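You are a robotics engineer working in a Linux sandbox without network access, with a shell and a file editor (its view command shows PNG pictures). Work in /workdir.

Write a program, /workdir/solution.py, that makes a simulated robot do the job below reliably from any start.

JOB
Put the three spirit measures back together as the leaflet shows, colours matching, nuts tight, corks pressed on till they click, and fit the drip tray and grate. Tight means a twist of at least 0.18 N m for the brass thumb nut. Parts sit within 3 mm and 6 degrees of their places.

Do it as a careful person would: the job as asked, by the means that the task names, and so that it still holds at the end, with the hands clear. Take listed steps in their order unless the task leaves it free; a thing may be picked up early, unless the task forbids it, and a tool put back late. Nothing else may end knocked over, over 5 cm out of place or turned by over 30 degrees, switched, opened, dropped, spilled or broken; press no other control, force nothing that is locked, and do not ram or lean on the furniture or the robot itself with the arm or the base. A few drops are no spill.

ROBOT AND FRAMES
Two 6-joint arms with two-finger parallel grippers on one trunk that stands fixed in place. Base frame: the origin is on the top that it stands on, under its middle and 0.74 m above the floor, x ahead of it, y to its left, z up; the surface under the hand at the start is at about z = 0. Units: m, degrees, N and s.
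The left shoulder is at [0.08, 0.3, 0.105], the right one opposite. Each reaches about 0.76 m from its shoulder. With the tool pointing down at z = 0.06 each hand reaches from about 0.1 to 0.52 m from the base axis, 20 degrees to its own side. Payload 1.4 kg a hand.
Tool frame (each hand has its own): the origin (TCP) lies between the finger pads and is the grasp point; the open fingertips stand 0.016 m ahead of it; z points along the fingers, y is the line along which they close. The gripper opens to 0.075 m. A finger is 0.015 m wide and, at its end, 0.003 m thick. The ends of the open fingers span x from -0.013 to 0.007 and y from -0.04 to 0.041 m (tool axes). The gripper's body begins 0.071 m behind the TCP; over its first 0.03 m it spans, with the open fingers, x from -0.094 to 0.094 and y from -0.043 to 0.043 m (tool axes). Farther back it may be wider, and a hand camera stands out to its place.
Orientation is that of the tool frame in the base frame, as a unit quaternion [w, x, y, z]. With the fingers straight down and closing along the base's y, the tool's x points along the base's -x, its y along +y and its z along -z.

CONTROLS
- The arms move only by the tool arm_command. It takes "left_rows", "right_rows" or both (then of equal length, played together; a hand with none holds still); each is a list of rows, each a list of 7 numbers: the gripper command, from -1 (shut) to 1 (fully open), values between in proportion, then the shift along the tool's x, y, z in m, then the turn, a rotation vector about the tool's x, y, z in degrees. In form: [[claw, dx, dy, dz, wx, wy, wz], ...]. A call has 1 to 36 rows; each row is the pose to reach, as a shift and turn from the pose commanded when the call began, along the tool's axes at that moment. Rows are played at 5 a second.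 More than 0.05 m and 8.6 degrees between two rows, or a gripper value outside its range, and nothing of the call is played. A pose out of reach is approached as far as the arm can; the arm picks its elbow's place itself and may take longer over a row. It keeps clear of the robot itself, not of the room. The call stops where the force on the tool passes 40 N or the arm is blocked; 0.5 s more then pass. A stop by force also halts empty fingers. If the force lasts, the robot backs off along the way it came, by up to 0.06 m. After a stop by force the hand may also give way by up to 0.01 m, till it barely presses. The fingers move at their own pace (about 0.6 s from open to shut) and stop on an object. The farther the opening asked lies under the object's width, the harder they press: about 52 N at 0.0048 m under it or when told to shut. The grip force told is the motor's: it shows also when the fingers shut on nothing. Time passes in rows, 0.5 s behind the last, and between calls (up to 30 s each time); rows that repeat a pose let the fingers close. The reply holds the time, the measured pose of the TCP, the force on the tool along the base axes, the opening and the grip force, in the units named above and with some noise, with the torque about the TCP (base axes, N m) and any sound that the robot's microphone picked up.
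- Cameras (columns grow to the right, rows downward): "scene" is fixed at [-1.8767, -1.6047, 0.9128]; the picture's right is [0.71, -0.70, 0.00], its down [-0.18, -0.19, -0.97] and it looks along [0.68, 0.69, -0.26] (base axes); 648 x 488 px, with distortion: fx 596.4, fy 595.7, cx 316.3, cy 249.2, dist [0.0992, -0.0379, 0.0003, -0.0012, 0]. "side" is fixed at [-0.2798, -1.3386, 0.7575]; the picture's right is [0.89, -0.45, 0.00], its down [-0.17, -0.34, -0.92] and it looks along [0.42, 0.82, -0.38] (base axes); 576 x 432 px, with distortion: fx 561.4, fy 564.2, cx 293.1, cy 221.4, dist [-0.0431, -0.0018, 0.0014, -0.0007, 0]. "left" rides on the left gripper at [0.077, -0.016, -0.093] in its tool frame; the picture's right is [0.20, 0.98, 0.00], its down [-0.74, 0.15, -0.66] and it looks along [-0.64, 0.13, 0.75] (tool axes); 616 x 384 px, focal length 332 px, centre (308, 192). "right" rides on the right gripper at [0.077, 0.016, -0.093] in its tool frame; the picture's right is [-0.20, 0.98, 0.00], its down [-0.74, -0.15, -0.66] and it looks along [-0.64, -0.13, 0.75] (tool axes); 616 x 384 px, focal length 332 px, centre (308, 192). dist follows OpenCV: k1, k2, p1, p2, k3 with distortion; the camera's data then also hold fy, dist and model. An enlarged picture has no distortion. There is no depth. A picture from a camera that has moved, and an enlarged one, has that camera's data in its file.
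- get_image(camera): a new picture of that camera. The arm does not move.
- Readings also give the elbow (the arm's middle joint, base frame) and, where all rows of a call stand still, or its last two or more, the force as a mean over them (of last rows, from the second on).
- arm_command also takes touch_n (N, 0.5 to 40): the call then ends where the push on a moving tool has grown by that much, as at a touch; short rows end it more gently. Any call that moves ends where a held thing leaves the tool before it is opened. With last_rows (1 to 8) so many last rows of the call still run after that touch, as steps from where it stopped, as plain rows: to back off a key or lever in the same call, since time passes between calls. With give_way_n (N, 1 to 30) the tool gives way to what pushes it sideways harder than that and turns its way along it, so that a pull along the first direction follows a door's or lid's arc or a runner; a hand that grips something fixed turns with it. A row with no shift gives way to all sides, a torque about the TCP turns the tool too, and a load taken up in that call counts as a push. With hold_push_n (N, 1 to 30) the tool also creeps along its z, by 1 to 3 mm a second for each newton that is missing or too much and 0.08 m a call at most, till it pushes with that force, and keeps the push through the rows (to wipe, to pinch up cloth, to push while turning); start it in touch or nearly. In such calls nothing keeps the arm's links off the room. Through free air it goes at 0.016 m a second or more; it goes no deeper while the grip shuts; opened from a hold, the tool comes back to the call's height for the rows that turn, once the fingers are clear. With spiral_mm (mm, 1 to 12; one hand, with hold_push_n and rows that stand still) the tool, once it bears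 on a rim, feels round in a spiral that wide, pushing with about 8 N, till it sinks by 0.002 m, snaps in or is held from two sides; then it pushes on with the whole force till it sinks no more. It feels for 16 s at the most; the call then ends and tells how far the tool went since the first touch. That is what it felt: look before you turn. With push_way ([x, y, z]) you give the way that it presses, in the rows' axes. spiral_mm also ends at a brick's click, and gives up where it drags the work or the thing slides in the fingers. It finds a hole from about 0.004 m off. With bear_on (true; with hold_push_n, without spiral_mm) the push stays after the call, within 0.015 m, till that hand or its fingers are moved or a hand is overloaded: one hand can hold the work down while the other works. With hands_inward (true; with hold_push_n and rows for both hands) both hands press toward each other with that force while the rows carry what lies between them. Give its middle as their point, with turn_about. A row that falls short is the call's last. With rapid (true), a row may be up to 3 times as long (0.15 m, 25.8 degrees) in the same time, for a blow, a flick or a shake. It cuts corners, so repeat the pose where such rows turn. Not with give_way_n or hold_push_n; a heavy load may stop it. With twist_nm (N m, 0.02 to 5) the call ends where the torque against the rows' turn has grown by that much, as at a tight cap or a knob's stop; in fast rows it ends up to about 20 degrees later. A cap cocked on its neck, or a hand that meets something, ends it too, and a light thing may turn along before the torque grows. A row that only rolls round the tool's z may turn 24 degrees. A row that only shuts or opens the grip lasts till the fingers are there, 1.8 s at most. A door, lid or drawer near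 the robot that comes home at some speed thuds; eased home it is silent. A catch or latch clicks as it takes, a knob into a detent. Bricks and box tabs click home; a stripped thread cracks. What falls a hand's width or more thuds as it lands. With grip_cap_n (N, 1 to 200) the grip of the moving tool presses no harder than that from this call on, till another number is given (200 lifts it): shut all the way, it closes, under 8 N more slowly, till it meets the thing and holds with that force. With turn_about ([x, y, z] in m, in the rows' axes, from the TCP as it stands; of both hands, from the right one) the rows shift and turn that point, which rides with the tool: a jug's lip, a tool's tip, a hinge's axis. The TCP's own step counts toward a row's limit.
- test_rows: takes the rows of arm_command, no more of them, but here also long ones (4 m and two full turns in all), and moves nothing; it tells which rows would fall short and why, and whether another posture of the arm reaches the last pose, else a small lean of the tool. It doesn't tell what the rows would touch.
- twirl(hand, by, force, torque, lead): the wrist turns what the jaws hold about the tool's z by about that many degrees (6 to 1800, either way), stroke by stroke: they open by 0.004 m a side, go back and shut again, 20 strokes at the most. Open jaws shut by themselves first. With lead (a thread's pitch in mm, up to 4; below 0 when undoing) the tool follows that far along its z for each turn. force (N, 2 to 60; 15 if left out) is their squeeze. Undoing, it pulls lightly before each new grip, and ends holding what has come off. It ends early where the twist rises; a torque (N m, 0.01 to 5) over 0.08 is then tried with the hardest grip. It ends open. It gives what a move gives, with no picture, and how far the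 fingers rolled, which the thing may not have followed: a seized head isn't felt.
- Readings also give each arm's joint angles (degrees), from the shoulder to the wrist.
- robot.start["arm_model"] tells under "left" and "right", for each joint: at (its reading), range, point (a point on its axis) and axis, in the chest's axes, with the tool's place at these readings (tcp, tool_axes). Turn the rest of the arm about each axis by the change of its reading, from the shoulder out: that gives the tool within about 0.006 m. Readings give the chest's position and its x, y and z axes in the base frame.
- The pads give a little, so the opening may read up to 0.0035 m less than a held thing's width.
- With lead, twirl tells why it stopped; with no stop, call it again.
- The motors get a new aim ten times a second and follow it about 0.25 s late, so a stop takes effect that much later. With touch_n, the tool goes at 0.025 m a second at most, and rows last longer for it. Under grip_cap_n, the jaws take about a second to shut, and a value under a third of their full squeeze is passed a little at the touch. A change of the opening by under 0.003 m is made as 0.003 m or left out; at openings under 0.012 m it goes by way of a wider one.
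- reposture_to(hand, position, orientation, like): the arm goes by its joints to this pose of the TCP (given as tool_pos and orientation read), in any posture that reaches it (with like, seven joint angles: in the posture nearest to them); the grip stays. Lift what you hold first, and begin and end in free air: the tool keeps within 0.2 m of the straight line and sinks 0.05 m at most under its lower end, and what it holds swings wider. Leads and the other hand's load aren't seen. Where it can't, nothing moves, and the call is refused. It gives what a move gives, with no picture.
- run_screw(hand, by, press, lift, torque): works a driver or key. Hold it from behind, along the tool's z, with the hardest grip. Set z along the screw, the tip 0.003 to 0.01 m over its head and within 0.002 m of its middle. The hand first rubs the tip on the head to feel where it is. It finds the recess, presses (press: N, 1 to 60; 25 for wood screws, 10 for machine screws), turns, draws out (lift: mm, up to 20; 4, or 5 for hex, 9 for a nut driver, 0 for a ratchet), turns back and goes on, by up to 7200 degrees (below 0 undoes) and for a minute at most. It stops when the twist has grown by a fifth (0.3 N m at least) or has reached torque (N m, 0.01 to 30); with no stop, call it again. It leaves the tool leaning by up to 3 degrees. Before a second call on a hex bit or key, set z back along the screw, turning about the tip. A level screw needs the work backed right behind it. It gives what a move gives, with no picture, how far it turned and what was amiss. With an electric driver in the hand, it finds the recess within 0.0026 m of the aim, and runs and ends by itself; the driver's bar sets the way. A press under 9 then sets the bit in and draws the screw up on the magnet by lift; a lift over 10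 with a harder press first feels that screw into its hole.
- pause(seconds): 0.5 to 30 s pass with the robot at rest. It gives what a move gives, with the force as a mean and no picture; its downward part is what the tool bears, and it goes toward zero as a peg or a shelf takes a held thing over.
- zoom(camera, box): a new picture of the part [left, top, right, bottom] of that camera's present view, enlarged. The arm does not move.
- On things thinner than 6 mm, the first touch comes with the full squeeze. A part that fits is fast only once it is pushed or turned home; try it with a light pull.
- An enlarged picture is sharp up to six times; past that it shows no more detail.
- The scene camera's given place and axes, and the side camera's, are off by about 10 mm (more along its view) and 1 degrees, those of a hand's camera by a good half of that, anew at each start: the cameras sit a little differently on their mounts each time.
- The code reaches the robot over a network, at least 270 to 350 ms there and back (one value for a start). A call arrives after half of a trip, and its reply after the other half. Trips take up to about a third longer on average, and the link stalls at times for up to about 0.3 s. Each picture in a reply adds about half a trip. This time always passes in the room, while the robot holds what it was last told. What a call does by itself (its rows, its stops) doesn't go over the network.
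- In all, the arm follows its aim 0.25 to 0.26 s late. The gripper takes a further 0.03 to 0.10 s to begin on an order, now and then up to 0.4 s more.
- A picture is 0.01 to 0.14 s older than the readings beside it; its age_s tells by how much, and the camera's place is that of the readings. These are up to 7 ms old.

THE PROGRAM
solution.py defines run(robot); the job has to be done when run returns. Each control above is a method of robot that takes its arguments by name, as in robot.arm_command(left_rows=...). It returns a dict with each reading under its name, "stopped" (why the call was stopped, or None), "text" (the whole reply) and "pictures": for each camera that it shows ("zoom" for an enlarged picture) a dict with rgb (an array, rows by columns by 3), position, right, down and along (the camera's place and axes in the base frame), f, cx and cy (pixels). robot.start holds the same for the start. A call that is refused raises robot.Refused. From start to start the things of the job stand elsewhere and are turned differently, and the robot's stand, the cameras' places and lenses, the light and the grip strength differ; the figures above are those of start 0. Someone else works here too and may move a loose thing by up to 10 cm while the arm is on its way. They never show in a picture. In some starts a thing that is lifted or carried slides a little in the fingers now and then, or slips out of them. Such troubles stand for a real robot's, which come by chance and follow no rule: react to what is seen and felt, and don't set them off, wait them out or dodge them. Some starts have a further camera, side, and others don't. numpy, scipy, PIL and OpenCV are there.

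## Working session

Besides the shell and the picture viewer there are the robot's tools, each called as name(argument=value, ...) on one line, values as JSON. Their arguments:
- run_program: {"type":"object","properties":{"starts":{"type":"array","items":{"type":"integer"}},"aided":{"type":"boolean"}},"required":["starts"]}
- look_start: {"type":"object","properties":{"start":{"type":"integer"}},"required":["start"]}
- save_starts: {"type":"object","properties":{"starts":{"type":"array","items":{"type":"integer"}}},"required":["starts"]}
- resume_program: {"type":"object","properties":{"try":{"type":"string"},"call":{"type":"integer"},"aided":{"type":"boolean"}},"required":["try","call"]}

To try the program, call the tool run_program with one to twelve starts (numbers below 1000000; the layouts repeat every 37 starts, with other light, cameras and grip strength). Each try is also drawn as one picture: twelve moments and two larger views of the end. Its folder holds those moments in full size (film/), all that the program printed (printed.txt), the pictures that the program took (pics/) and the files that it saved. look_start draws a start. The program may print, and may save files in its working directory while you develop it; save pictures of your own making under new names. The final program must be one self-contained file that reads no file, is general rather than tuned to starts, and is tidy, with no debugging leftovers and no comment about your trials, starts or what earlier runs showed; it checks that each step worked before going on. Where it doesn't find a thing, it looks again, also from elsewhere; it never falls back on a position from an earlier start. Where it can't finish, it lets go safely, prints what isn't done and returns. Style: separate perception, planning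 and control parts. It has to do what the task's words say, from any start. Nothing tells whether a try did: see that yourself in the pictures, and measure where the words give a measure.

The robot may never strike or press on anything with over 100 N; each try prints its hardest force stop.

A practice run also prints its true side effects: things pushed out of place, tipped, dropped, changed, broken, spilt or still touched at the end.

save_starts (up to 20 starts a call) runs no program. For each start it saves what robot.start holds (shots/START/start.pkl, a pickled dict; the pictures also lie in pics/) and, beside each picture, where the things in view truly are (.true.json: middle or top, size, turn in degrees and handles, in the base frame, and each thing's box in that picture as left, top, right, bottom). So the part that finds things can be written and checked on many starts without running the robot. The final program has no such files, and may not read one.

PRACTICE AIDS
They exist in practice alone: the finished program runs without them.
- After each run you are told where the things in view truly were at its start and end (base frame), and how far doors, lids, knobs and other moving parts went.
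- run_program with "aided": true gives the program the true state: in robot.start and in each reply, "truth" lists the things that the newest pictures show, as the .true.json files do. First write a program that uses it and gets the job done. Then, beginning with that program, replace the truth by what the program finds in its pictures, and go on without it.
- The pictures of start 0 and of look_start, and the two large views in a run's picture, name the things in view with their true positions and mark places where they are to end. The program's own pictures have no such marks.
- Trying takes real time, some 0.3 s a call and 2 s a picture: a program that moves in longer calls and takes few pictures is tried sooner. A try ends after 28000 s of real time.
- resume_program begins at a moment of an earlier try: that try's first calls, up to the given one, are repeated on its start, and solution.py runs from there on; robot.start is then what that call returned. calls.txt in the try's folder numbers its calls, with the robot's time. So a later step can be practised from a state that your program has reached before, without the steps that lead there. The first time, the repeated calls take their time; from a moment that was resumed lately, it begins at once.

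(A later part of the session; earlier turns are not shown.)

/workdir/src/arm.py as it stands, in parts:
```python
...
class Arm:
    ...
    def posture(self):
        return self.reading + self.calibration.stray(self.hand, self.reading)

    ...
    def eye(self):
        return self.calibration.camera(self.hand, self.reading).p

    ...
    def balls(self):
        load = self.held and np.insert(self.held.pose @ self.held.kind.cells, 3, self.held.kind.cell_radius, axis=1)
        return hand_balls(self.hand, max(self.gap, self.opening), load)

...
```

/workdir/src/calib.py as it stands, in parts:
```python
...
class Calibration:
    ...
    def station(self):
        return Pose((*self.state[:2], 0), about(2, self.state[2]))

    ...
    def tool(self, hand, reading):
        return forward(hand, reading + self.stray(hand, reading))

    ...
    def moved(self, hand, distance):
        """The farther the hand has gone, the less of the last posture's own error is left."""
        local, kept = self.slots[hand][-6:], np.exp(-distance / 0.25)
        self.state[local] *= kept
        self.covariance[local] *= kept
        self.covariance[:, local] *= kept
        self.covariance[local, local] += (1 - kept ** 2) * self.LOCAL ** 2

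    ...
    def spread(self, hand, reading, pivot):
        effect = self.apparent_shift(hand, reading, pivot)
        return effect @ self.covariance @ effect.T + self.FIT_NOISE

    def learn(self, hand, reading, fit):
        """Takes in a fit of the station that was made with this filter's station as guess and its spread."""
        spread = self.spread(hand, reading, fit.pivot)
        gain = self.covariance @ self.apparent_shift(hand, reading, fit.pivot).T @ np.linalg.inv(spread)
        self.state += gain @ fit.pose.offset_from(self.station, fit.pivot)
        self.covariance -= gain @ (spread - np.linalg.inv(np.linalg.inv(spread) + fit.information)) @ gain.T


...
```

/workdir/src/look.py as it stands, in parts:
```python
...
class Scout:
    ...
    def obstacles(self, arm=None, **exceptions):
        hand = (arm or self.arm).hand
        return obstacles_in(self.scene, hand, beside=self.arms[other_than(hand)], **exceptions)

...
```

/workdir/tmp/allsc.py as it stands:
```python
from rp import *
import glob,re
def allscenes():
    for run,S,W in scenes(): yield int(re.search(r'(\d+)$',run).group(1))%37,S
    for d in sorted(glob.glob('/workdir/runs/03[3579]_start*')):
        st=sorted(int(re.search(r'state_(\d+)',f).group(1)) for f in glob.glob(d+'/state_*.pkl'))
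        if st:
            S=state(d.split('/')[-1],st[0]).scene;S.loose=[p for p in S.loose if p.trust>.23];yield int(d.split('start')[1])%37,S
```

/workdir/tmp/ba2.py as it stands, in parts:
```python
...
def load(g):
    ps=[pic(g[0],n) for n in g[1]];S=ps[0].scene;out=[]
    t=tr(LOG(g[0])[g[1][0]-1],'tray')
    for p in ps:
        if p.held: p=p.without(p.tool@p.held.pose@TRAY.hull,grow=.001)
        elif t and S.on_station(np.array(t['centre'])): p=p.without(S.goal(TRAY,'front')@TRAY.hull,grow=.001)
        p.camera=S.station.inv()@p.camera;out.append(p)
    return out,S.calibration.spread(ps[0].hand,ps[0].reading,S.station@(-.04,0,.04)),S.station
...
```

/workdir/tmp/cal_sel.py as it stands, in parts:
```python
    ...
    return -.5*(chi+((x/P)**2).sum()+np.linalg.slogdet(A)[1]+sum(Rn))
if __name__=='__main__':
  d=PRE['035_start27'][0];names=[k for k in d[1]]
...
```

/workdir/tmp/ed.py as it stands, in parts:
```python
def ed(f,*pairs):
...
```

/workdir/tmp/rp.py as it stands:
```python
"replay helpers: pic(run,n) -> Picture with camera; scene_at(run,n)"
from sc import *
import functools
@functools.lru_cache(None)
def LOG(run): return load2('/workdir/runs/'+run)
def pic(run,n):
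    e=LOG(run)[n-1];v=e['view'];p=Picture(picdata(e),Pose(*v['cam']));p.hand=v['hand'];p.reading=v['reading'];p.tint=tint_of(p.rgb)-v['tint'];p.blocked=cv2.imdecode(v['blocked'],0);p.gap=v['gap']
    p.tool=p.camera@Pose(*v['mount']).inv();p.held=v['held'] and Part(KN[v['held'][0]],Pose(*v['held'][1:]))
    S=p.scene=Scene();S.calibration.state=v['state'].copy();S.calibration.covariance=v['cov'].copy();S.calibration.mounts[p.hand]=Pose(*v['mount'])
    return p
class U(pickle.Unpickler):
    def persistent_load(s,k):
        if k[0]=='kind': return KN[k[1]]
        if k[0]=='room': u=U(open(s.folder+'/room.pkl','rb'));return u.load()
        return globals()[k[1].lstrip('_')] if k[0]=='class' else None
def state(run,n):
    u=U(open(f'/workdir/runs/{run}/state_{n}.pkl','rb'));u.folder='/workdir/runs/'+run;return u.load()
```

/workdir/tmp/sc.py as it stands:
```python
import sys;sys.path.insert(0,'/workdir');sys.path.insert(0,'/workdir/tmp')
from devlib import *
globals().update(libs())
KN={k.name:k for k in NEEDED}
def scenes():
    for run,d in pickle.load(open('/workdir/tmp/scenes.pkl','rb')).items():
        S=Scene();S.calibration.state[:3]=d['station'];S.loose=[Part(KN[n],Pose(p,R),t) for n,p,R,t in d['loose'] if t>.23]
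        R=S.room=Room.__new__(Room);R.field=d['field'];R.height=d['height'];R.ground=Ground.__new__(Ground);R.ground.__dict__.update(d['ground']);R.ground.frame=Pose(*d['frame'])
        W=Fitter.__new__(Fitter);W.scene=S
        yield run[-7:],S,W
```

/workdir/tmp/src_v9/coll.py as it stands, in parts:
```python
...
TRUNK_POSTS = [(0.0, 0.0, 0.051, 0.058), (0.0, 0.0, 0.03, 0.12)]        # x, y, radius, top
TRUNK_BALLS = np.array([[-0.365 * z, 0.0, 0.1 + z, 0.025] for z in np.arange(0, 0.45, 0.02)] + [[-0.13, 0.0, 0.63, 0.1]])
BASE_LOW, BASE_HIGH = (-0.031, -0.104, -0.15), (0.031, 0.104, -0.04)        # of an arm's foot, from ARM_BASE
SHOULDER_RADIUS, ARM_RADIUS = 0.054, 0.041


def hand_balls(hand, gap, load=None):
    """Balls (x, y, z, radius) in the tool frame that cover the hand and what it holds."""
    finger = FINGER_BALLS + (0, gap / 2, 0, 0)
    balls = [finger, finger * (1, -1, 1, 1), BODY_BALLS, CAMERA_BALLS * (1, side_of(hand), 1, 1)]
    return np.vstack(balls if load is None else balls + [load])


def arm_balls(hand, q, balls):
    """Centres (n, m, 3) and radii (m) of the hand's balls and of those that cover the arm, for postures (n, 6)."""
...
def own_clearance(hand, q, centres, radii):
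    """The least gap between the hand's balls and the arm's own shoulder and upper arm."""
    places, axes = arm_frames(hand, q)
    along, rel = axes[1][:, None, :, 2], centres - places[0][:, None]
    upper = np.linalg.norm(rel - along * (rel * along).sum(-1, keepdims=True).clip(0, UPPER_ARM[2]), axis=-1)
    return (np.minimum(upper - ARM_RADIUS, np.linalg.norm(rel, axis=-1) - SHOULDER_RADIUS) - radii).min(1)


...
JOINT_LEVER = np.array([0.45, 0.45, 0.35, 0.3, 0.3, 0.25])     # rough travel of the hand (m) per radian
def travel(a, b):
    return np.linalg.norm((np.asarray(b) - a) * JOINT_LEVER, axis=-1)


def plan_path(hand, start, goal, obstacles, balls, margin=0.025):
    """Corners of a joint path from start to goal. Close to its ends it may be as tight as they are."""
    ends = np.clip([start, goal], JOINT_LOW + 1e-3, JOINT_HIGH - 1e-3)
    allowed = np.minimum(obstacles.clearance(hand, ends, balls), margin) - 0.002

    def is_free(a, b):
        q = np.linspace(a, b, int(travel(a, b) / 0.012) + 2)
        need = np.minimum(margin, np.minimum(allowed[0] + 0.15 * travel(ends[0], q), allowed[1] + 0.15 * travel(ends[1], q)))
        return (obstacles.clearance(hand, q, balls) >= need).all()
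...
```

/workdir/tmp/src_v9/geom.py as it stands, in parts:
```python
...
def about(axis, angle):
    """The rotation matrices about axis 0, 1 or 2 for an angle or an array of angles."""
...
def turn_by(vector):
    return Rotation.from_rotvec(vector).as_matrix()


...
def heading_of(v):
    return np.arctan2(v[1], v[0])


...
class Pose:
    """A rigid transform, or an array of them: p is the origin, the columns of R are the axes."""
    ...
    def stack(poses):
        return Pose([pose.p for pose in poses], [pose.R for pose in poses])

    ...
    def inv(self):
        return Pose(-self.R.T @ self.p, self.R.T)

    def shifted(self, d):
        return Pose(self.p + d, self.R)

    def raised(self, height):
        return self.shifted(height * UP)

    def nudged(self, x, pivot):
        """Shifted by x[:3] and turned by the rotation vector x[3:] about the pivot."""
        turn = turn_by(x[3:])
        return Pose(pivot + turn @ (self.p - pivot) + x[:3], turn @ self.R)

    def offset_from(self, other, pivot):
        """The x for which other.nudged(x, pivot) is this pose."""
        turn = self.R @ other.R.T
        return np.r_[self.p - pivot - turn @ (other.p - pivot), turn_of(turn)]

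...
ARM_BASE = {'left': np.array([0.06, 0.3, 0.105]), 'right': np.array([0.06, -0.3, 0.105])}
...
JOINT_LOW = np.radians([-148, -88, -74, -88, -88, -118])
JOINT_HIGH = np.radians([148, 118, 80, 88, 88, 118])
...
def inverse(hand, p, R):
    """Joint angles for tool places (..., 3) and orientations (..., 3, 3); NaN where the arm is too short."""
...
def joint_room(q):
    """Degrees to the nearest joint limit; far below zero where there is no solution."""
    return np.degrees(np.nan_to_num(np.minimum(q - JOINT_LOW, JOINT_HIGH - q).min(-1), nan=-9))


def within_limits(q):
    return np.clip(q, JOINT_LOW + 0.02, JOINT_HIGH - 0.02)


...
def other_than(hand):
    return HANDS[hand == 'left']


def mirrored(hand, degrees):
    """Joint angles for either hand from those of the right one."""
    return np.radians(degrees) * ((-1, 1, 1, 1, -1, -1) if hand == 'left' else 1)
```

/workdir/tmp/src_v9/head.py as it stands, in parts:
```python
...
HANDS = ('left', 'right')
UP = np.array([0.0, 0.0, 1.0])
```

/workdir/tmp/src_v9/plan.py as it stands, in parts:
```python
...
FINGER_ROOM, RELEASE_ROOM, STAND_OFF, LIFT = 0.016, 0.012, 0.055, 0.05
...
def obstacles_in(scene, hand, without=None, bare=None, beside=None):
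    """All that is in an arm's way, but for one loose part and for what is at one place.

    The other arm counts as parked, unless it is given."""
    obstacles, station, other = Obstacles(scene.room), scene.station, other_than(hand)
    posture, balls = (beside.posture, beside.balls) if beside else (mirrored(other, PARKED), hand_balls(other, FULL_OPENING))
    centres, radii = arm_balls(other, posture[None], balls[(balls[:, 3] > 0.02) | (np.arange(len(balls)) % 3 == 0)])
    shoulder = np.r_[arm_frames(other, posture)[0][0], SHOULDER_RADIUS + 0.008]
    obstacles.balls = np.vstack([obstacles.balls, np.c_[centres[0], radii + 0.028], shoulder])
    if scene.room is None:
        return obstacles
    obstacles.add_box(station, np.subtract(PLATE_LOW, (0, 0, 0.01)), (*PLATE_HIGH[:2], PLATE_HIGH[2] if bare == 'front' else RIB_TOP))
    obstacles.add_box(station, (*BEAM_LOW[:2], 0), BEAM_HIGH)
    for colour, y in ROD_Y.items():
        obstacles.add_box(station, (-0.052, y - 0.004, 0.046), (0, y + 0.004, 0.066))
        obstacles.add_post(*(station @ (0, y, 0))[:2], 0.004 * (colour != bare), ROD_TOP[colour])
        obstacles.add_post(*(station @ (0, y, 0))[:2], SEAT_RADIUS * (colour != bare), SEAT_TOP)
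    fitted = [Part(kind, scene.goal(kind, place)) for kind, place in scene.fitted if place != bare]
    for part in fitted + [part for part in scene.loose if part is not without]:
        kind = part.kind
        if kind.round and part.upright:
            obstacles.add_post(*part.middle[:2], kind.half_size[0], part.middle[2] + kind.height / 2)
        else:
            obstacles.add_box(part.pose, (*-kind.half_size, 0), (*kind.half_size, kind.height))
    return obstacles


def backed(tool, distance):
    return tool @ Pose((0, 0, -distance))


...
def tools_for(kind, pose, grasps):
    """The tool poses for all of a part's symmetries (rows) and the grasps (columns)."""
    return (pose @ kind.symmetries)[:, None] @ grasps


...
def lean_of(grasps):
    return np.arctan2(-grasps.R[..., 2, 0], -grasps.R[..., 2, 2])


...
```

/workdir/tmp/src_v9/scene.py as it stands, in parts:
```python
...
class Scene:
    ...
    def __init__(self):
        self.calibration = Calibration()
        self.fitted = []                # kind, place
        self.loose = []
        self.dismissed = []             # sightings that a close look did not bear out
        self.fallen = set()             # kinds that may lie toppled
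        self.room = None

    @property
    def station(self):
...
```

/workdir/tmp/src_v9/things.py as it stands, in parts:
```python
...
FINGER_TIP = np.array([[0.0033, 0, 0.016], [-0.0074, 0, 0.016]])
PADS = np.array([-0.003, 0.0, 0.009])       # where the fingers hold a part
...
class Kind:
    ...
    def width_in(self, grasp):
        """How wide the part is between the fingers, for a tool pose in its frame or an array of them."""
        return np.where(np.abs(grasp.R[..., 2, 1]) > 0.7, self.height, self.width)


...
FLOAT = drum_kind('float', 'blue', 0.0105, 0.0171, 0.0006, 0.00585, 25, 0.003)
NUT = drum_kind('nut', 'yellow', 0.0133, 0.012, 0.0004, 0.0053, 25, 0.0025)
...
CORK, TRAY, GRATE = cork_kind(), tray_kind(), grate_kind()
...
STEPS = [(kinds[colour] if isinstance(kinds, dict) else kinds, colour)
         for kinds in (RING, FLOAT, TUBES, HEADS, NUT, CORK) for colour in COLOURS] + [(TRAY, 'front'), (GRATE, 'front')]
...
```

```bash
cd /workdir/tmp; cat ../devlib.py | head -30; cat > cal_rep.py <<'E'
from sc import *
import types
D={**pickle.load(open('cal0.pkl','rb')),**pickle.load(open('cal1.pkl','rb'))}
old=dict(globals());exec(open('src_v9/calib.py').read(),old)
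for run,(st,data) in D.items():
  out=[]
  for C in (old['Calibration'],Calibration):
    c=C();c.state[:3]=st[:3];E=[];chi=[];last={}
    for n,hand,r,Tp,TR,I,piv,held in data:
        if hand in last: c.moved(hand,travel(last[hand],r))
        last[hand]=r
        S=c.tool(hand,r)@Pose(Tp,TR).inv();A=np.kron(np.eye(2),S.R);pv=c.station@piv
        f=types.SimpleNamespace(pose=S,information=A@I@A.T,pivot=pv);sp=c.spread(hand,r,pv)
        x=S.offset_from(c.station,pv);x=sp@np.linalg.solve(sp+np.linalg.inv(f.information),x);f.pose=c.station.nudged(x,pv)
        E.append(x);chi.append(x@np.linalg.solve(sp,x));c.learn(hand,r,f)
    E=np.array(E)[10:];out.append('rms %.2f mm %.2f deg max %.1f chi %.1f yaw %s'%(np.sqrt((E[:,:3]**2).sum(1).mean())*1000,np.degrees(np.sqrt((E[:,3:]**2).sum(1).mean())),np.linalg.norm(E[:,:3],axis=1).max()*1000,np.mean(chi[10:]),np.degrees(c.state[[2,3,c.slots['right'][0]]]).round(1)))
  print(run[-2:],len(data),*out,sep=' | ')
E
OMP_NUM_THREADS=1 python3 cal_rep.py
```

```text
import json,pickle,glob,sys,os
import numpy as np
from PIL import Image
from mont import mont
np.set_printoptions(precision=4,suppress=True,linewidth=170)
def loadpic(path):
    path=path[:-4] if path.endswith('.png') else path
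    d=json.load(open(path+'.json')); d['rgb']=np.array(Image.open(path+'.png').convert('RGB')); return d
def ortho(M):
    U,_,V=np.linalg.svd(M); return U@V
def overlay(pic,items,k=1):
    import cv2
    im=np.clip((pic.rgb/255.)**.7*255,0,255).astype(np.uint8); im=cv2.resize(im,None,fx=k,fy=k,interpolation=cv2.INTER_CUBIC)
    im[cv2.resize(pic.blocked,im.shape[1::-1],interpolation=cv2.INTER_NEAREST)>0,2]+=25
    for n,(shape,pose) in enumerate(items):
        idx,pts,px,nr=pic.view_of(shape,pose)
        for u,v in (px+.5)*k-.5: im[max(0,int(round(v))):int(round(v))+1+(k>1),max(0,int(round(u))):int(round(u))+1+(k>1)]=[(255,0,255),(0,255,255),(255,255,0)][n%3]
    return Image.fromarray(im)
def loadlog(run):
    L=pickle.load(open(run+'/log.pkl','rb'))
    for e in L:
        for k,p in e['pics'].items(): p['file']=f"{run}/c{e['n']:04d}.png"
    return L
def picdata(e):
    p=dict(list(e['pics'].values())[0]); p['rgb']=np.array(Image.open(p['file']).convert('RGB')); return p
def load2(run):
    run=run if "/" in run else "/workdir/runs/"+run
    "log written by src/log.py; entries get n (1-based) and their picture's file"
    D=pickle.load(open(run+'/log.pkl','rb'));F=sorted((f for f in glob.glob(run+'/pics/*.png') if not os.path.basename(f).startswith('000_')),key=lambda f:int(os.path.basename(f).split('_')[0]))
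    last=D['start'];F=F[len(F)-sum(len(e.get('pics',{})) for e in D['log']):] if not D.get('partial') else F;base=D.get('base',0)
22 | 25 | rms 2.87 mm 0.37 deg max 5.3 chi 4.1 yaw [-2.1 -2.6 -2.8] | rms 1.35 mm 0.29 deg max 2.9 chi 2.1 yaw [-2.5 -2.9 -2.7]
24 | 23 | rms 3.01 mm 0.44 deg max 5.8 chi 3.4 yaw [-2.1 -1.9 -1.9] | rms 1.01 mm 0.24 deg max 1.9 chi 2.6 yaw [-2.3 -2.2 -2.2]
31 | 21 | rms 4.06 mm 0.47 deg max 8.9 chi 6.3 yaw [1.4 2.  1.2] | rms 1.49 mm 0.28 deg max 3.3 chi 2.4 yaw [0.6 1.4 0.7]
45 | 21 | rms 3.16 mm 0.86 deg max 5.4 chi 12.4 yaw [-0.9 -0.4  0.1] | rms 1.47 mm 0.31 deg max 2.6 chi 3.0 yaw [-0.5 -0.1 -0.1]
52 | 23 | rms 3.82 mm 0.76 deg max 6.3 chi 6.7 yaw [ 0.8 -0.1  0.7] | rms 1.97 mm 0.37 deg max 3.6 chi 3.0 yaw [0.6 0.1 0.4]
23 | 19 | rms 2.79 mm 0.55 deg max 4.7 chi 4.9 yaw [0.9 1.9 1. ] | rms 1.47 mm 0.34 deg max 2.7 chi 3.0 yaw [1.  1.6 1. ]
27 | 33 | rms 4.56 mm 1.18 deg max 7.3 chi 29.5 yaw [-0.1 -0.9  0.8] | rms 2.28 mm 0.45 deg max 6.2 chi 7.1 yaw [0.1 0.2 0.7]
30 | 22 | rms 2.45 mm 0.42 deg max 4.1 chi 2.7 yaw [-1.5 -1.4 -0.8] | rms 1.39 mm 0.29 deg max 2.5 chi 2.3 yaw [-1.8 -1.7 -1.1]
50 | 11 | rms 0.89 mm 0.18 deg max 0.9 chi 1.2 yaw [1.4 1.4 1.3] | rms 0.80 mm 0.10 deg max 0.8 chi 0.9 yaw [1.1 1.4 1. ]
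54 | 23 | rms 3.25 mm 0.56 deg max 5.0 chi 5.1 yaw [1.8 2.5 1.2] | rms 1.68 mm 0.27 deg max 3.2 chi 2.8 yaw [1.3 2.2 1. ]
```

```bash
cd /workdir/runs; grep -h "  #" 035_start*/notes.txt | sed 's/^ *[0-9]* *# //' | sed 's/[0-9.]\+/N/g' | cut -c1-170 | sort | uniq -c | sort -rn | head -30; for s in 20 21 24 25 26 28 29 30; do echo "== $s"; grep TROUBLE 035_start$s/notes.txt | sed 's/TROUBLE//' | cut -c1-80 | awk '{n=$1;$1="";if($0!=l)print n,$0; l=$0}' | head -12; done; cat ../tmp/exp5.py | head -60
```

```text
     27 left hand out of reach, approached as far as the arm can: row N (row N: the arm would meet the robot's body; short by N m and N degrees)
     22 right hand out of reach, approached as far as the arm can: row N (row N: the arm would meet the robot's body; short by N m and N degrees)
     18 left hand out of reach, approached as far as the arm can: row N (row N: joint N at its end (N is at the shoulder); short by N m and N degrees)
     12 heard: snap
     11 stopped in row N (right hand): the force on the tool changed by as much as was asked; the commanded pose now lies on the row's line, as far along as the tool got
     10 stopped in row N (right hand): the torque grew by the amount asked; the commanded pose is now the measured one
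     10 stopped in row N (left hand): the torque grew by the amount asked; the commanded pose is now the measured one
      5 stopped in row N (left hand): the force on the tool changed by as much as was asked; the commanded pose now lies on the row's line, as far along as the tool got
      2 left hand out of reach, approached as far as the arm can: row N (row N: the arm would meet the other arm; short by N m and N degrees)
      1 stopped in row N (right hand): the held thing left the tool; the commanded pose is now the measured one
      1 stopped in row N (left hand): the held thing left the tool; the commanded pose is now the measured one
      1 stopped in row N (left hand): the force on the tool passed its limit at N N (the readings are from after the stop); the commanded pose is now the measured one
      1 heard: thud | stopped in row N (left hand): the held thing left the tool; the commanded pose is now the measured one
== 20
1003  the right arm was held up: stopped in row 4 (right hand): the held thing l
1014  the pose is out of reach
1034  the left arm was held up: out of reach
== 21
136  the ring is no longer there
747  the right arm was held up: out of reach
== 24
158  the fingers did not close on the ring
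590  the right arm was held up: out of reach
663  no yellow head is to be found
688  the right arm was held up: out of reach
693  neither hand can get a useful grip on the yellow head
1398  the tray is no longer there
1449  neither hand can get a useful grip on the grate
== 25
178  the left arm was held up: out of reach
238  the pose is out of reach
239  the left arm was held up: stopped in row 11 (left hand): the held thing le
282  the left arm was held up: out of reach
382  neither hand can get a useful grip on the float
406  the left arm was held up: out of reach
== 26
225  the float is no longer there
270  neither hand can get a useful grip on the float
== 28
116  the fingers did not close on the ring
427  the yellow tube is no longer there
534  neither hand can get a useful grip on the yellow tube
== 29
== 30
585  the right arm was held up: out of reach
968  no nut is to be found
996  the fingers did not close on the nut
1026  the left arm has no free way
1084  no nut is to be found
1109  the fingers did not close on the nut
1136  the left arm has no free way
1194  no nut is to be found
1219  the fingers did not close on the nut
1246  the left arm has no free way
1304  no nut is to be found
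1329  the fingers did not close on the nut
def run(robot):
    ROBOT[0]=Logged(robot)
    S=Scene();arms={h:Arm(robot,h,S.calibration) for h in HANDS}
    for a in arms.values(): Scout.rise(a)
    out=[]
    for hand,kind,gap,qs in pickle.load(open('/workdir/tmp/probes.pkl','rb')):
        arm=arms[hand];P=arm.commanded.inv()@forward(hand,qs)
        try: t=robot.test_rows(**{hand+'_rows':[[2*gap/.075-1,*map(float,p.p),*map(float,np.degrees(turn_of(p.R)))] for p in P]})
        except robot.Refused as e: t={'text':'REFUSED '+str(e)}
        out.append(t['text'])
        if len(out)%100==0: pickle.dump(out,open('out.pkl','wb'))
    pickle.dump(out,open('out.pkl','wb'));print(out[0][:300],[a.reading for a in arms.values()])
```

```bash
cd /workdir/runs; cat 035_start21/printed.txt | tail -3 | cut -c1-400; grep -n "out of reach" 035_start21/notes.txt | head -3 | cut -c1-250; sed -n '/^ 74[0-9]/,+3p' 035_start21/notes.txt | head -14 | cut -c1-200; python3 - <<'E'
import pickle,glob,collections,re
o=pickle.load(open(glob.glob('036_*/out.pkl')[0],'rb'))
print(o[0]);c=collections.Counter(re.sub(r'[0-9.]+','N',t)[:260] for t in o)
for t,n in c.most_common(6): print(n,repr(t))
E
```

```text
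Stopped, because the right arm was held up: out of reach. Not done: nut (green), nut (yellow), cork (red), cork (green), cork (yellow), tray (front), grate (front).
t=1405 calls=779 p: out of reach; 753 the right arm was held up: out of reach; 755 the right arm was held up: out of reach; 757 the right arm was held up: out of reach; 759 the right arm was held up: out of reach; 761 the right arm was held up: out of reach; 763 the right arm was held up: out of reach; 765 the right arm was held up: out of reach; 767 the right arm was held up: out of reach; 769 th
367: 747   # right hand out of reach, approached as far as the arm can: row 19 (row 19: the arm would meet the robot's body; short by 0.005 m and 5.0 degrees)
368: 747 TROUBLE the right arm was held up: out of reach
369: 749   # right hand out of reach, approached as far as the arm can: row 7 (row 7: the arm would meet the robot's body; short by 0.004 m and 4.0 degrees)
 740   twist 9 0.19 0.024
 741   twist 10 0.4 0.024
 741 turned 17 gap 0.0 twist 0.4 0.024 [ 1.6 -4.7  1.7]
 744   station left doubt [1.8 1.7 2.6] shift [ 0.981  0.988 -0.389 -0.161  0.063  0.181] 0.54 571
 744   gap [0.247 0.268] 0.69 0.82
 745 == state nut red t=1333 cpu=108
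 747   # right hand out of reach, approached as far as the arm can: row 19 (row 19: the arm would meet the robot's body; short by 0.005 m and 5.0 degrees)
 747 TROUBLE the right arm was held up: out of reach
 749   # right hand out of reach, approached as far as the arm can: row 7 (row 7: the arm would meet the robot's body; short by 0.004 m and 4.0 degrees)
 749 TROUBLE the right arm was held up: out of reach
 751   # right hand out of reach, approached as far as the arm can: row 5 (row 5: the arm would meet the robot's body; short by 0.004 m and 4.0 degrees)
 751 TROUBLE the right arm was held up: out of reach
right hand would fall short: row 22 (row 22: the arm would meet the robot's body; short by 0.01 m and 2.0 degrees; another posture of the arm reaches the last pose)
134 'every row is in reach'
13 "right hand would fall short: row N, N, N, N, N, N, N, N, N, N, N, N, N (row N: the arm would meet the robot's body; short by N m and N degrees; no clear posture reaches the last pose from here)"
10 "right hand would fall short: row N, N, N, N, N, N, N (row N: the arm would meet the robot's body; short by N m and N degrees; no clear posture reaches the last pose from here)"
10 "right hand would fall short: row N, N, N (row N: the arm would meet the robot's body; short by N m and N degrees; another posture of the arm reaches the last pose)"
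10 "right hand would fall short: row N, N, N, N, N, N, N, N (row N: the arm would meet the robot's body; short by N m and N degrees; no clear posture reaches the last pose from here)"
10 "right hand would fall short: row N, N, N, N, N, N, N, N, N, N, N, N, N, N, N, N, N, N, N, N, N, N (row N: the arm would meet the robot's body; short by N m and N degrees; no clear posture reaches the last pose from here)"
```

```bash
cd /workdir/runs; sed -n '/^141[0-9]/,+0p' 035_start27/notes.txt | cut -c1-220 | head -20;  sed -n '/^ 23[0-9]/,+0p' 035_start25/notes.txt | cut -c1-220 | head; cd ../tmp; cat > q.py <<'E'
from rp import *
L=LOG('035_start27')
for n in range(1412,1424):
    e=L[n-1];o=e['out'];r=e['args'].get('left_rows');print(n,e['name'],r and len(r),r and np.round(r[-1],3),o['left_joint angles'],o['left_tool_pos'])
E
python3 q.py
```

```text
1414 turned 7 gap 4.5 twist 0.01 0.0 [-7.3 -0.3 -1.8]
1418   # left hand out of reach, approached as far as the arm can: row 1 (row 1: joint 4 at its end (1 is at the shoulder); short by 0.005 m and 2.0 degrees)
1418 TROUBLE the left arm was held up: out of reach
1419   # left hand out of reach, approached as far as the arm can: row 1 (row 1: joint 4 at its end (1 is at the shoulder); short by 0.027 m and 7.0 degrees)
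1419 TROUBLE the left arm was held up: out of reach
 233 gripped 0.02 22.1 [0.3 0.3 2. ]
 235   held float [ 0.56   0.018 -0.342] [-0.1 -1.8  0.2] 0.84 136 gap 0.0198
 235 bring 0.5
 237   held float [ 2.  -0.1 -1.4] [ 0.3 -9.  -0.6] 0.75 142 gap 0.0187
 238   station left doubt [2.2 2.  2.9] shift [ 3.   0.1  2.4 -0.5 -0.4  0.1] 0.77 562
 238 TROUBLE the pose is out of reach
 239   # heard: thud | stopped in row 11 (left hand): the held thing left the tool; the commanded pose is now the measured one
 239 TROUBLE the left arm was held up: stopped in row 11 (left hand): the held thing left the tool; the commanded pose is now the measured one
1412 arm_command 1 [ 0.029  0.002  0.003  0.001 -0.575  0.676  0.643] [41.7, 9.4, 0.0, 84.5, 81.5, 122.3, 76.7] [0.3342, 0.1259, 0.171]
1413 arm_command 1 [-1.  0.  0.  0.  0.  0.  0.] [42.5, 8.8, 0.0, 84.5, 82.2, 119.6, 76.9] [0.3241, 0.1186, 0.172]
1414 arm_command 20 [ -1.     -0.022  -0.004   0.008  78.942  -8.545 115.303] [19.0, 8.4, 0.0, 86.9, 83.3, 52.6, -82.1] [0.3292, 0.1373, 0.1709]
1415 arm_command 1 [0.029 0.    0.    0.    0.    0.    0.   ] [19.1, 8.3, 0.0, 86.5, 88.3, 52.1, -81.9] [0.3106, 0.1416, 0.1739]
1416 arm_command 21 [   0.029   -0.014   -0.012    0.011  -79.736    5.049 -114.759] [42.7, 8.7, 0.0, 84.5, 75.3, 119.4, 77.5] [0.3446, 0.0973, 0.1757]
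1417 arm_command 1 [ 0.029 -0.004  0.025  0.01  -6.187 -1.586  2.96 ] [42.7, 8.7, 0.0, 84.6, 75.6, 119.7, 78.3] [0.3449, 0.0989, 0.1752]
1418 arm_command 1 [ 0.029 -0.002  0.023  0.012 -5.811 -1.501  3.572] [42.8, 8.1, 0.0, 85.6, 74.8, 120.3, 78.4] [0.3446, 0.1003, 0.1746]
1419 arm_command 2 [  0.029  -0.012   0.054   0.011 -13.574  -2.403   7.859] [42.9, 8.0, 0.0, 85.7, 74.8, 120.4, 78.4] [0.3443, 0.1003, 0.1746]
1420 arm_command 2 [  0.029  -0.012   0.054   0.011 -13.712  -2.417   7.787] [42.9, 7.6, 0.0, 86.1, 74.3, 120.4, 78.0] [0.3442, 0.1005, 0.1745]
1421 arm_command 2 [  0.029  -0.012   0.054   0.01  -14.026  -2.365   7.62 ] [42.9, 7.5, 0.0, 86.3, 74.1, 120.4, 78.0] [0.3441, 0.1007, 0.1745]
1422 arm_command 2 [  0.029  -0.012   0.053   0.01  -14.154  -2.267   7.707] [42.8, 7.1, 0.0, 86.9, 73.6, 120.4, 77.9] [0.3442, 0.1009, 0.1743]
1423 arm_command 2 [  0.029  -0.012   0.053   0.01  -14.361  -2.247   7.886] [42.8, 7.1, 0.0, 86.9, 73.6, 120.4, 77.9] [0.3441, 0.1011, 0.1742]
```

```bash
cd /workdir/tmp; cat > e2.py <<'E'
from ed import ed
ed('coll','class Obstacles:…JOINT_LEVER =','''class Solids:
    """Upright cylinders, boxes and balls."""

    def __init__(self, posts=(), balls=()):
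        self.posts, self.boxes, self.balls = list(posts), [], np.reshape(balls, (-1, 4))

    def add_post(self, x, y, radius, top):
        self.posts.append((x, y, radius, top))

    def add_box(self, pose, low, high):
        self.boxes.append((pose, np.add(low, high) / 2, np.subtract(high, low) / 2))

    def distance(self, points):
        """From each point (..., 3) to the nearest solid, up to a metre."""
        shape, points = points.shape[:-1], points.reshape(-1, 3).astype(np.float32)
        x, y, radius, top = np.array(self.posts, np.float32).reshape(-1, 4).T
        out, up = np.hypot(points[:, :1] - x, points[:, 1:2] - y) - radius, points[:, 2:] - top
        nearest = (np.hypot(out.clip(0), up.clip(0)) + np.maximum(out, up).clip(None, 0)).min(1, initial=1)
        for pose, middle, half in self.boxes:
            out = np.abs((points - pose.p) @ pose.R - middle) - half
            nearest = np.minimum(nearest, np.linalg.norm(out.clip(0), axis=1) + out.max(1).clip(None, 0))
        centres, radii = self.balls[:, :3].astype(np.float32), self.balls[:, 3].astype(np.float32)
        squared = (points ** 2).sum(1)[:, None] - 2 * points @ centres.T + (centres ** 2).sum(1)
        return np.minimum(nearest, (np.sqrt(squared.clip(0)) - radii).min(1, initial=1)).reshape(shape)


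class Obstacles:
    """What one arm has to keep clear of: the room, the things on the table and the robot's body.

    The body's outline is rough, and the robot has the last word on it: 'barred' holds the postures that it would
    not take, each with how much too roomy they had seemed."""

    def __init__(self, room, barred):
        self.room, self.barred, self.things, self.body = room, barred, Solids(), Solids(TRUNK_POSTS, TRUNK_BALLS)
        for base in ARM_BASE.values():
            self.body.add_box(Pose(base), BASE_LOW, BASE_HIGH)

    def from_things(self, points):
        nearest = self.things.distance(points)
        return np.minimum(nearest, self.room.distance(points)) if self.room else nearest

    def distance(self, points):
        return np.minimum(self.from_things(points), self.body.distance(points))

    def in_view(self, point, eyes, start):
        """How far the lines of sight from the eyes pass the obstacles by, until they are 'start' from the point."""
        shares = np.linspace(start / np.linalg.norm(eyes - point, axis=1), 0.9, 14, axis=1)
        return self.distance(point + (eyes - point)[:, None] * shares[..., None]).min(1)

    def gaps(self, hand, q, balls, table_margin=0.0):
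        """For postures (n, 6): the arm's least gaps to the things or the table, and to the body.

        Near the fingertips the table counts as table_margin farther away, so that they may go down to it."""
        centres, radii = arm_balls(hand, q, balls)
        near_tips = np.r_[balls[:, 2] > -0.035, np.zeros(len(radii) - len(balls), bool)]
        things = np.minimum(self.from_things(centres), centres[..., 2] + table_margin * near_tips) - radii
        body = np.minimum((self.body.distance(centres) - radii).min(1), own_clearance(hand, q, centres[:, :len(balls)], balls[:, 3]))
        return things.min(1), body - sum(excess * np.exp(-(travel(posture, q) / 0.07) ** 2) for posture, excess in self.barred)

    def clearance(self, hand, q, balls, table_margin=0.0):
        """The least gap for postures (n, 6); a small one to the body gets the benefit of the doubt."""
        q = np.atleast_2d(q)
        valid, least = joint_room(q) > 0, np.full(len(q), -1.0)
        if valid.any():
            things, body = self.gaps(hand, q[valid], balls, table_margin)
            least[valid] = np.minimum(things, np.maximum(body, 0.6 * (body + BODY_DOUBT)))
        return least

    def bar(self, hand, posture, balls):
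        seeming = self.gaps(hand, posture[None], balls)[1][0]
        self.barred.append((posture, np.clip(seeming + BODY_DOUBT + 0.002, 0.003, 0.04)))


''',
'SHOULDER_RADIUS, ARM_RADIUS = 0.054, 0.041\n','SHOULDER_RADIUS, ARM_RADIUS, BODY_DOUBT = 0.054, 0.041, 0.008\n',
'''def plan_path(hand, start''','''def plan_escapes(hand, start, obstacles, balls):
    """Postures a short way off that can be reached without getting more cramped, the roomiest first."""
    start = np.clip(start, JOINT_LOW + 1e-3, JOINT_HIGH - 1e-3)
    steps = np.random.default_rng(len(obstacles.barred)).normal(size=(400, 6)) / JOINT_LEVER
    ends = within_limits(start + 0.04 * steps / travel(0, steps)[:, None])
    room = np.array([obstacles.clearance(hand, start + share * (ends - start), balls) for share in (0, 0.25, 0.5, 1)])
    merit = room[1:].clip(None, 0.04).sum(0) + 0.001 * joint_room(ends).clip(None, 10)
    return [ends[i] for i in np.argsort(-merit) if room[:, i].min() > min(room[0, i], 0.02) - 0.002]


def plan_path(hand, start''')
ed('plan','obstacles, station, other = Obstacles(scene.room), scene.station, other_than(hand)','obstacles, station, other = Obstacles(scene.room, scene.barred[hand]), scene.station, other_than(hand)',
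'    obstacles.balls = np.vstack([obstacles.balls,','    obstacles.body.balls = np.vstack([obstacles.body.balls,',
'''        return obstacles
    obstacles.add_box(station, np''','''        return obstacles
    things = obstacles.things
    obstacles.add_box(station, np''')
s=open('../src/plan.py').read().replace('obstacles.add_','things.add_');open('../src/plan.py','w').write(s)
ed('scene','''        self.room = None
''','''        self.room = None
        self.barred = {hand: [] for hand in HANDS}
''')
E
python3 e2.py; sed -n '/^class Room/,$p' ../src/find.py; cat >> rp.py <<'E'
_state=state
def state(run,n):
    W=_state(run,n);W.scene.__dict__.setdefault('barred',{h:[] for h in HANDS});return W
E
cat > why.py <<'E'
from allsc import *
SC=dict(allscenes())
def variants(kind,tilts,twists):
    G=[];tag=[]
    for a in tilts:
        for g,l in zip(kind.grasps,np.degrees(lean_of(kind.grasps))):
            G.append(g);tag.append((l,a))
    return Pose.stack(G),np.array(tag)
def why(S,part,top=2,tilts=(0,),twists=(0,),park=None):
    kind=part.kind;pose=part.pose.raised(-(part.pose@kind.hull)[:,2].min())
    for hand in HANDS:
      for tilt in tilts:
       for twist in twists:
        import types
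        o=obstacles_in(S,hand,part,beside=park and types.SimpleNamespace(posture=mirrored(other_than(hand),park),balls=hand_balls(other_than(hand),.075)));T=tools_for(kind,pose,kind.grasps);sh=T.p.shape[:2];W=np.broadcast_to(kind.width_in(kind.grasps)+FINGER_ROOM,sh).ravel()
        L=np.broadcast_to(np.degrees(lean_of(kind.grasps)),sh).ravel()
        T=Pose(T.p.reshape(-1,3),T.R.reshape(-1,3,3));lev=np.abs(T.R[:,2,1])<.1;T=T[lev];W=W[lev];L=L[lev]
        pads=(T@Pose(PADS)).p;ax=np.cross(T.R[:,:,1],UP);R=turn_by(np.radians(tilt)*ax)@about(2,np.radians(twist))
        T=Pose(pads+(R@(T.p-pads)[...,None])[...,0],R@T.R)
        low=np.min([(T@Pose(c+(0,s*(kind.width+FINGER_ROOM)/2,0))).p[:,2] for c in FINGER_TIP for s in (1,-1)],0);T=T.shifted((0.001-low).clip(0)[:,None]*UP*(tilt!=0))
        st=[T,backed(T,STAND_OFF),T.raised(LIFT)];Q=[inverse(hand,s.p,s.R) for s in st]
        room=np.min([np.fmin(joint_room(q),np.degrees(q[:,2])+72) for q in Q],0);i=np.flatnonzero((room>1)&(low>-.02))
        if not len(i): print(' ',hand,tilt,twist,'no reach',room.max().round());continue
        G=np.array([o.gaps(hand,q[i],hand_balls(hand,W[i][0]),.02) for q in Q]);C=np.minimum(G[:,0],.6*(G[:,1]+.008)).min(0)
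        for j in np.argsort(-C)[:top]:
            k=i[j];s=G[:,1,j].argmin();b=hand_balls(hand,W[k]);c,r=arm_balls(hand,Q[s][k][None],b);d=o.body.distance(c)[0]-r;m=d.argmin()
            if C[j]>-.008: print(' ',hand,tilt,twist,'lean',L[k].round(),'head',np.degrees(heading_of(-T.R[k,:,0]+T.R[k,:,2])).round(),'things',(G[:,0,j]*1000).round(),'body',(G[:,1,j]*1000).round(),'room',room[k].round(),'ball',m,c[0,m].round(3),round(d[m]*1000),'own',(own_clearance(hand,Q[s][k][None],c[:,:len(b)],b[:,3])*1000).round())
CASES=((26,FLOAT,(.129,.288)),(25,FLOAT,(.03,.18)),(25,CORK,(.31,.05)),(30,NUT,(-.03,-.32)),(30,CORK,(.13,-.26)),(24,GRATE,(.34,-.73)),(3,FLOAT,(-.14,-.03)),(3,FLOAT,(-.057,-.042)),(2,TRAY,(.61,.06)))
def case(n,k,xy):
    S=SC[n];p=min([p for p in S.loose if p.kind is k],key=lambda p:np.linalg.norm(p.middle[:2]-xy));print('==',n,k.name,p.middle.round(3),p.pose.R[:,2].round(1),round(p.trust,2))
    S2=copy.copy(S);order=[a for a,b in STEPS];S2.loose=[x for x in S.loose if order.index(x.kind)>=order.index(k)];return S2,p
if __name__=='__main__':
  for c in CASES:
    why(*case(*c),1,(0,15,-15,30,-30))
E
OMP_NUM_THREADS=1 python3 why.py
```

```text
class Room:
    """What stands on and behind the table besides the job's things, as a field of distances.

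    Whatever hides the table is taken to rise steeply from its front edge; behind the table stands the wall."""

    STEP, STEEPNESS, LOW_THING = 0.01, 3.3, 0.03

    def __init__(self, station):
        self.ground = Ground(station, (-0.9, -1.1), (0.7, 1.2), self.STEP)
        self.known, self.height, self.field = np.zeros_like(self.ground.bare), None, None
        self.known[self.ground.cells(station @ np.mgrid[-0.1:0.09:0.02, -0.14:0.15:0.02, 0:1].reshape(3, -1).T)] = True

    def take_in(self, pictures, parts):
        ground = self.ground
        ground.take_in(pictures)
        for part in parts:
            self.known[ground.cells(part.pose @ part.kind.cells)] = True
        clear = ndimage.binary_opening(ground.bare, disc(1)) | ndimage.binary_dilation(self.known, disc(3))
        for point in (np.zeros(3), *ARM_BASE.values()):
            clear |= ground.near(point, 0.13)
        row = np.arange(len(clear))[:, None]
        last_clear = np.maximum.accumulate(np.where(clear, row, -1), axis=0)
        height = np.where(last_clear < 0, 0, (row - last_clear) * self.STEP * self.STEEPNESS)
        self.height = np.maximum(ndimage.grey_opening(height, size=(1, 6)), height.clip(None, self.LOW_THING))
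        back = last_clear[-1]
        self.height[int(np.median(back[back > np.percentile(back, 90) - 8])):] = 1
        free = (np.arange(70) + 0.5) * self.STEP > self.height[..., None]
        self.field = ((ndimage.distance_transform_edt(free) - 0.7) * self.STEP).astype(np.float32)

    def distance(self, points):
        cells = (self.ground.frame.inv() @ points - (*self.ground.low, self.STEP / 2)) / self.STEP
        return ndimage.map_coordinates(self.field, cells.T, order=1, mode='nearest')
== 26 float [0.135 0.293 0.009] [0. 0. 1.] 0.93Traceback (most recent call last):
  File "/workdir/tmp/why.py", line 34, in <module>
    why(*case(*c),1,(0,15,-15,30,-30))
    ~~~^^^^^^^^^^^^^^^^^^^^^^^^^^^^^^^
  File "/workdir/tmp/why.py", line 24, in why
    G=np.array([o.gaps(hand,q[i],hand_balls(hand,W[i][0]),.02) for q in Q]);C=np.minimum(G[:,0],.6*(G[:,1]+.008)).min(0)
                ~~~~~~^^^^^^^^^^^^^^^^^^^^^^^^^^^^^^^^^^^^^^^^
  File "/workdir/src/coll.py", line 104, in gaps
    things = np.minimum(self.from_things(centres), centres[..., 2] + table_margin * near_tips) - radii
                        ~~~~~~~~~~~~~~~~^^^^^^^^^
  File "/workdir/src/coll.py", line 88, in from_things
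    return np.minimum(nearest, self.room.distance(points)) if self.room else nearest
           ~~~~~~~~~~^^^^^^^^^^^^^^^^^^^^^^^^^^^^^^^^^^^^^
ValueError: operands could not be broadcast together with shapes (532,62) (62,532) 
```

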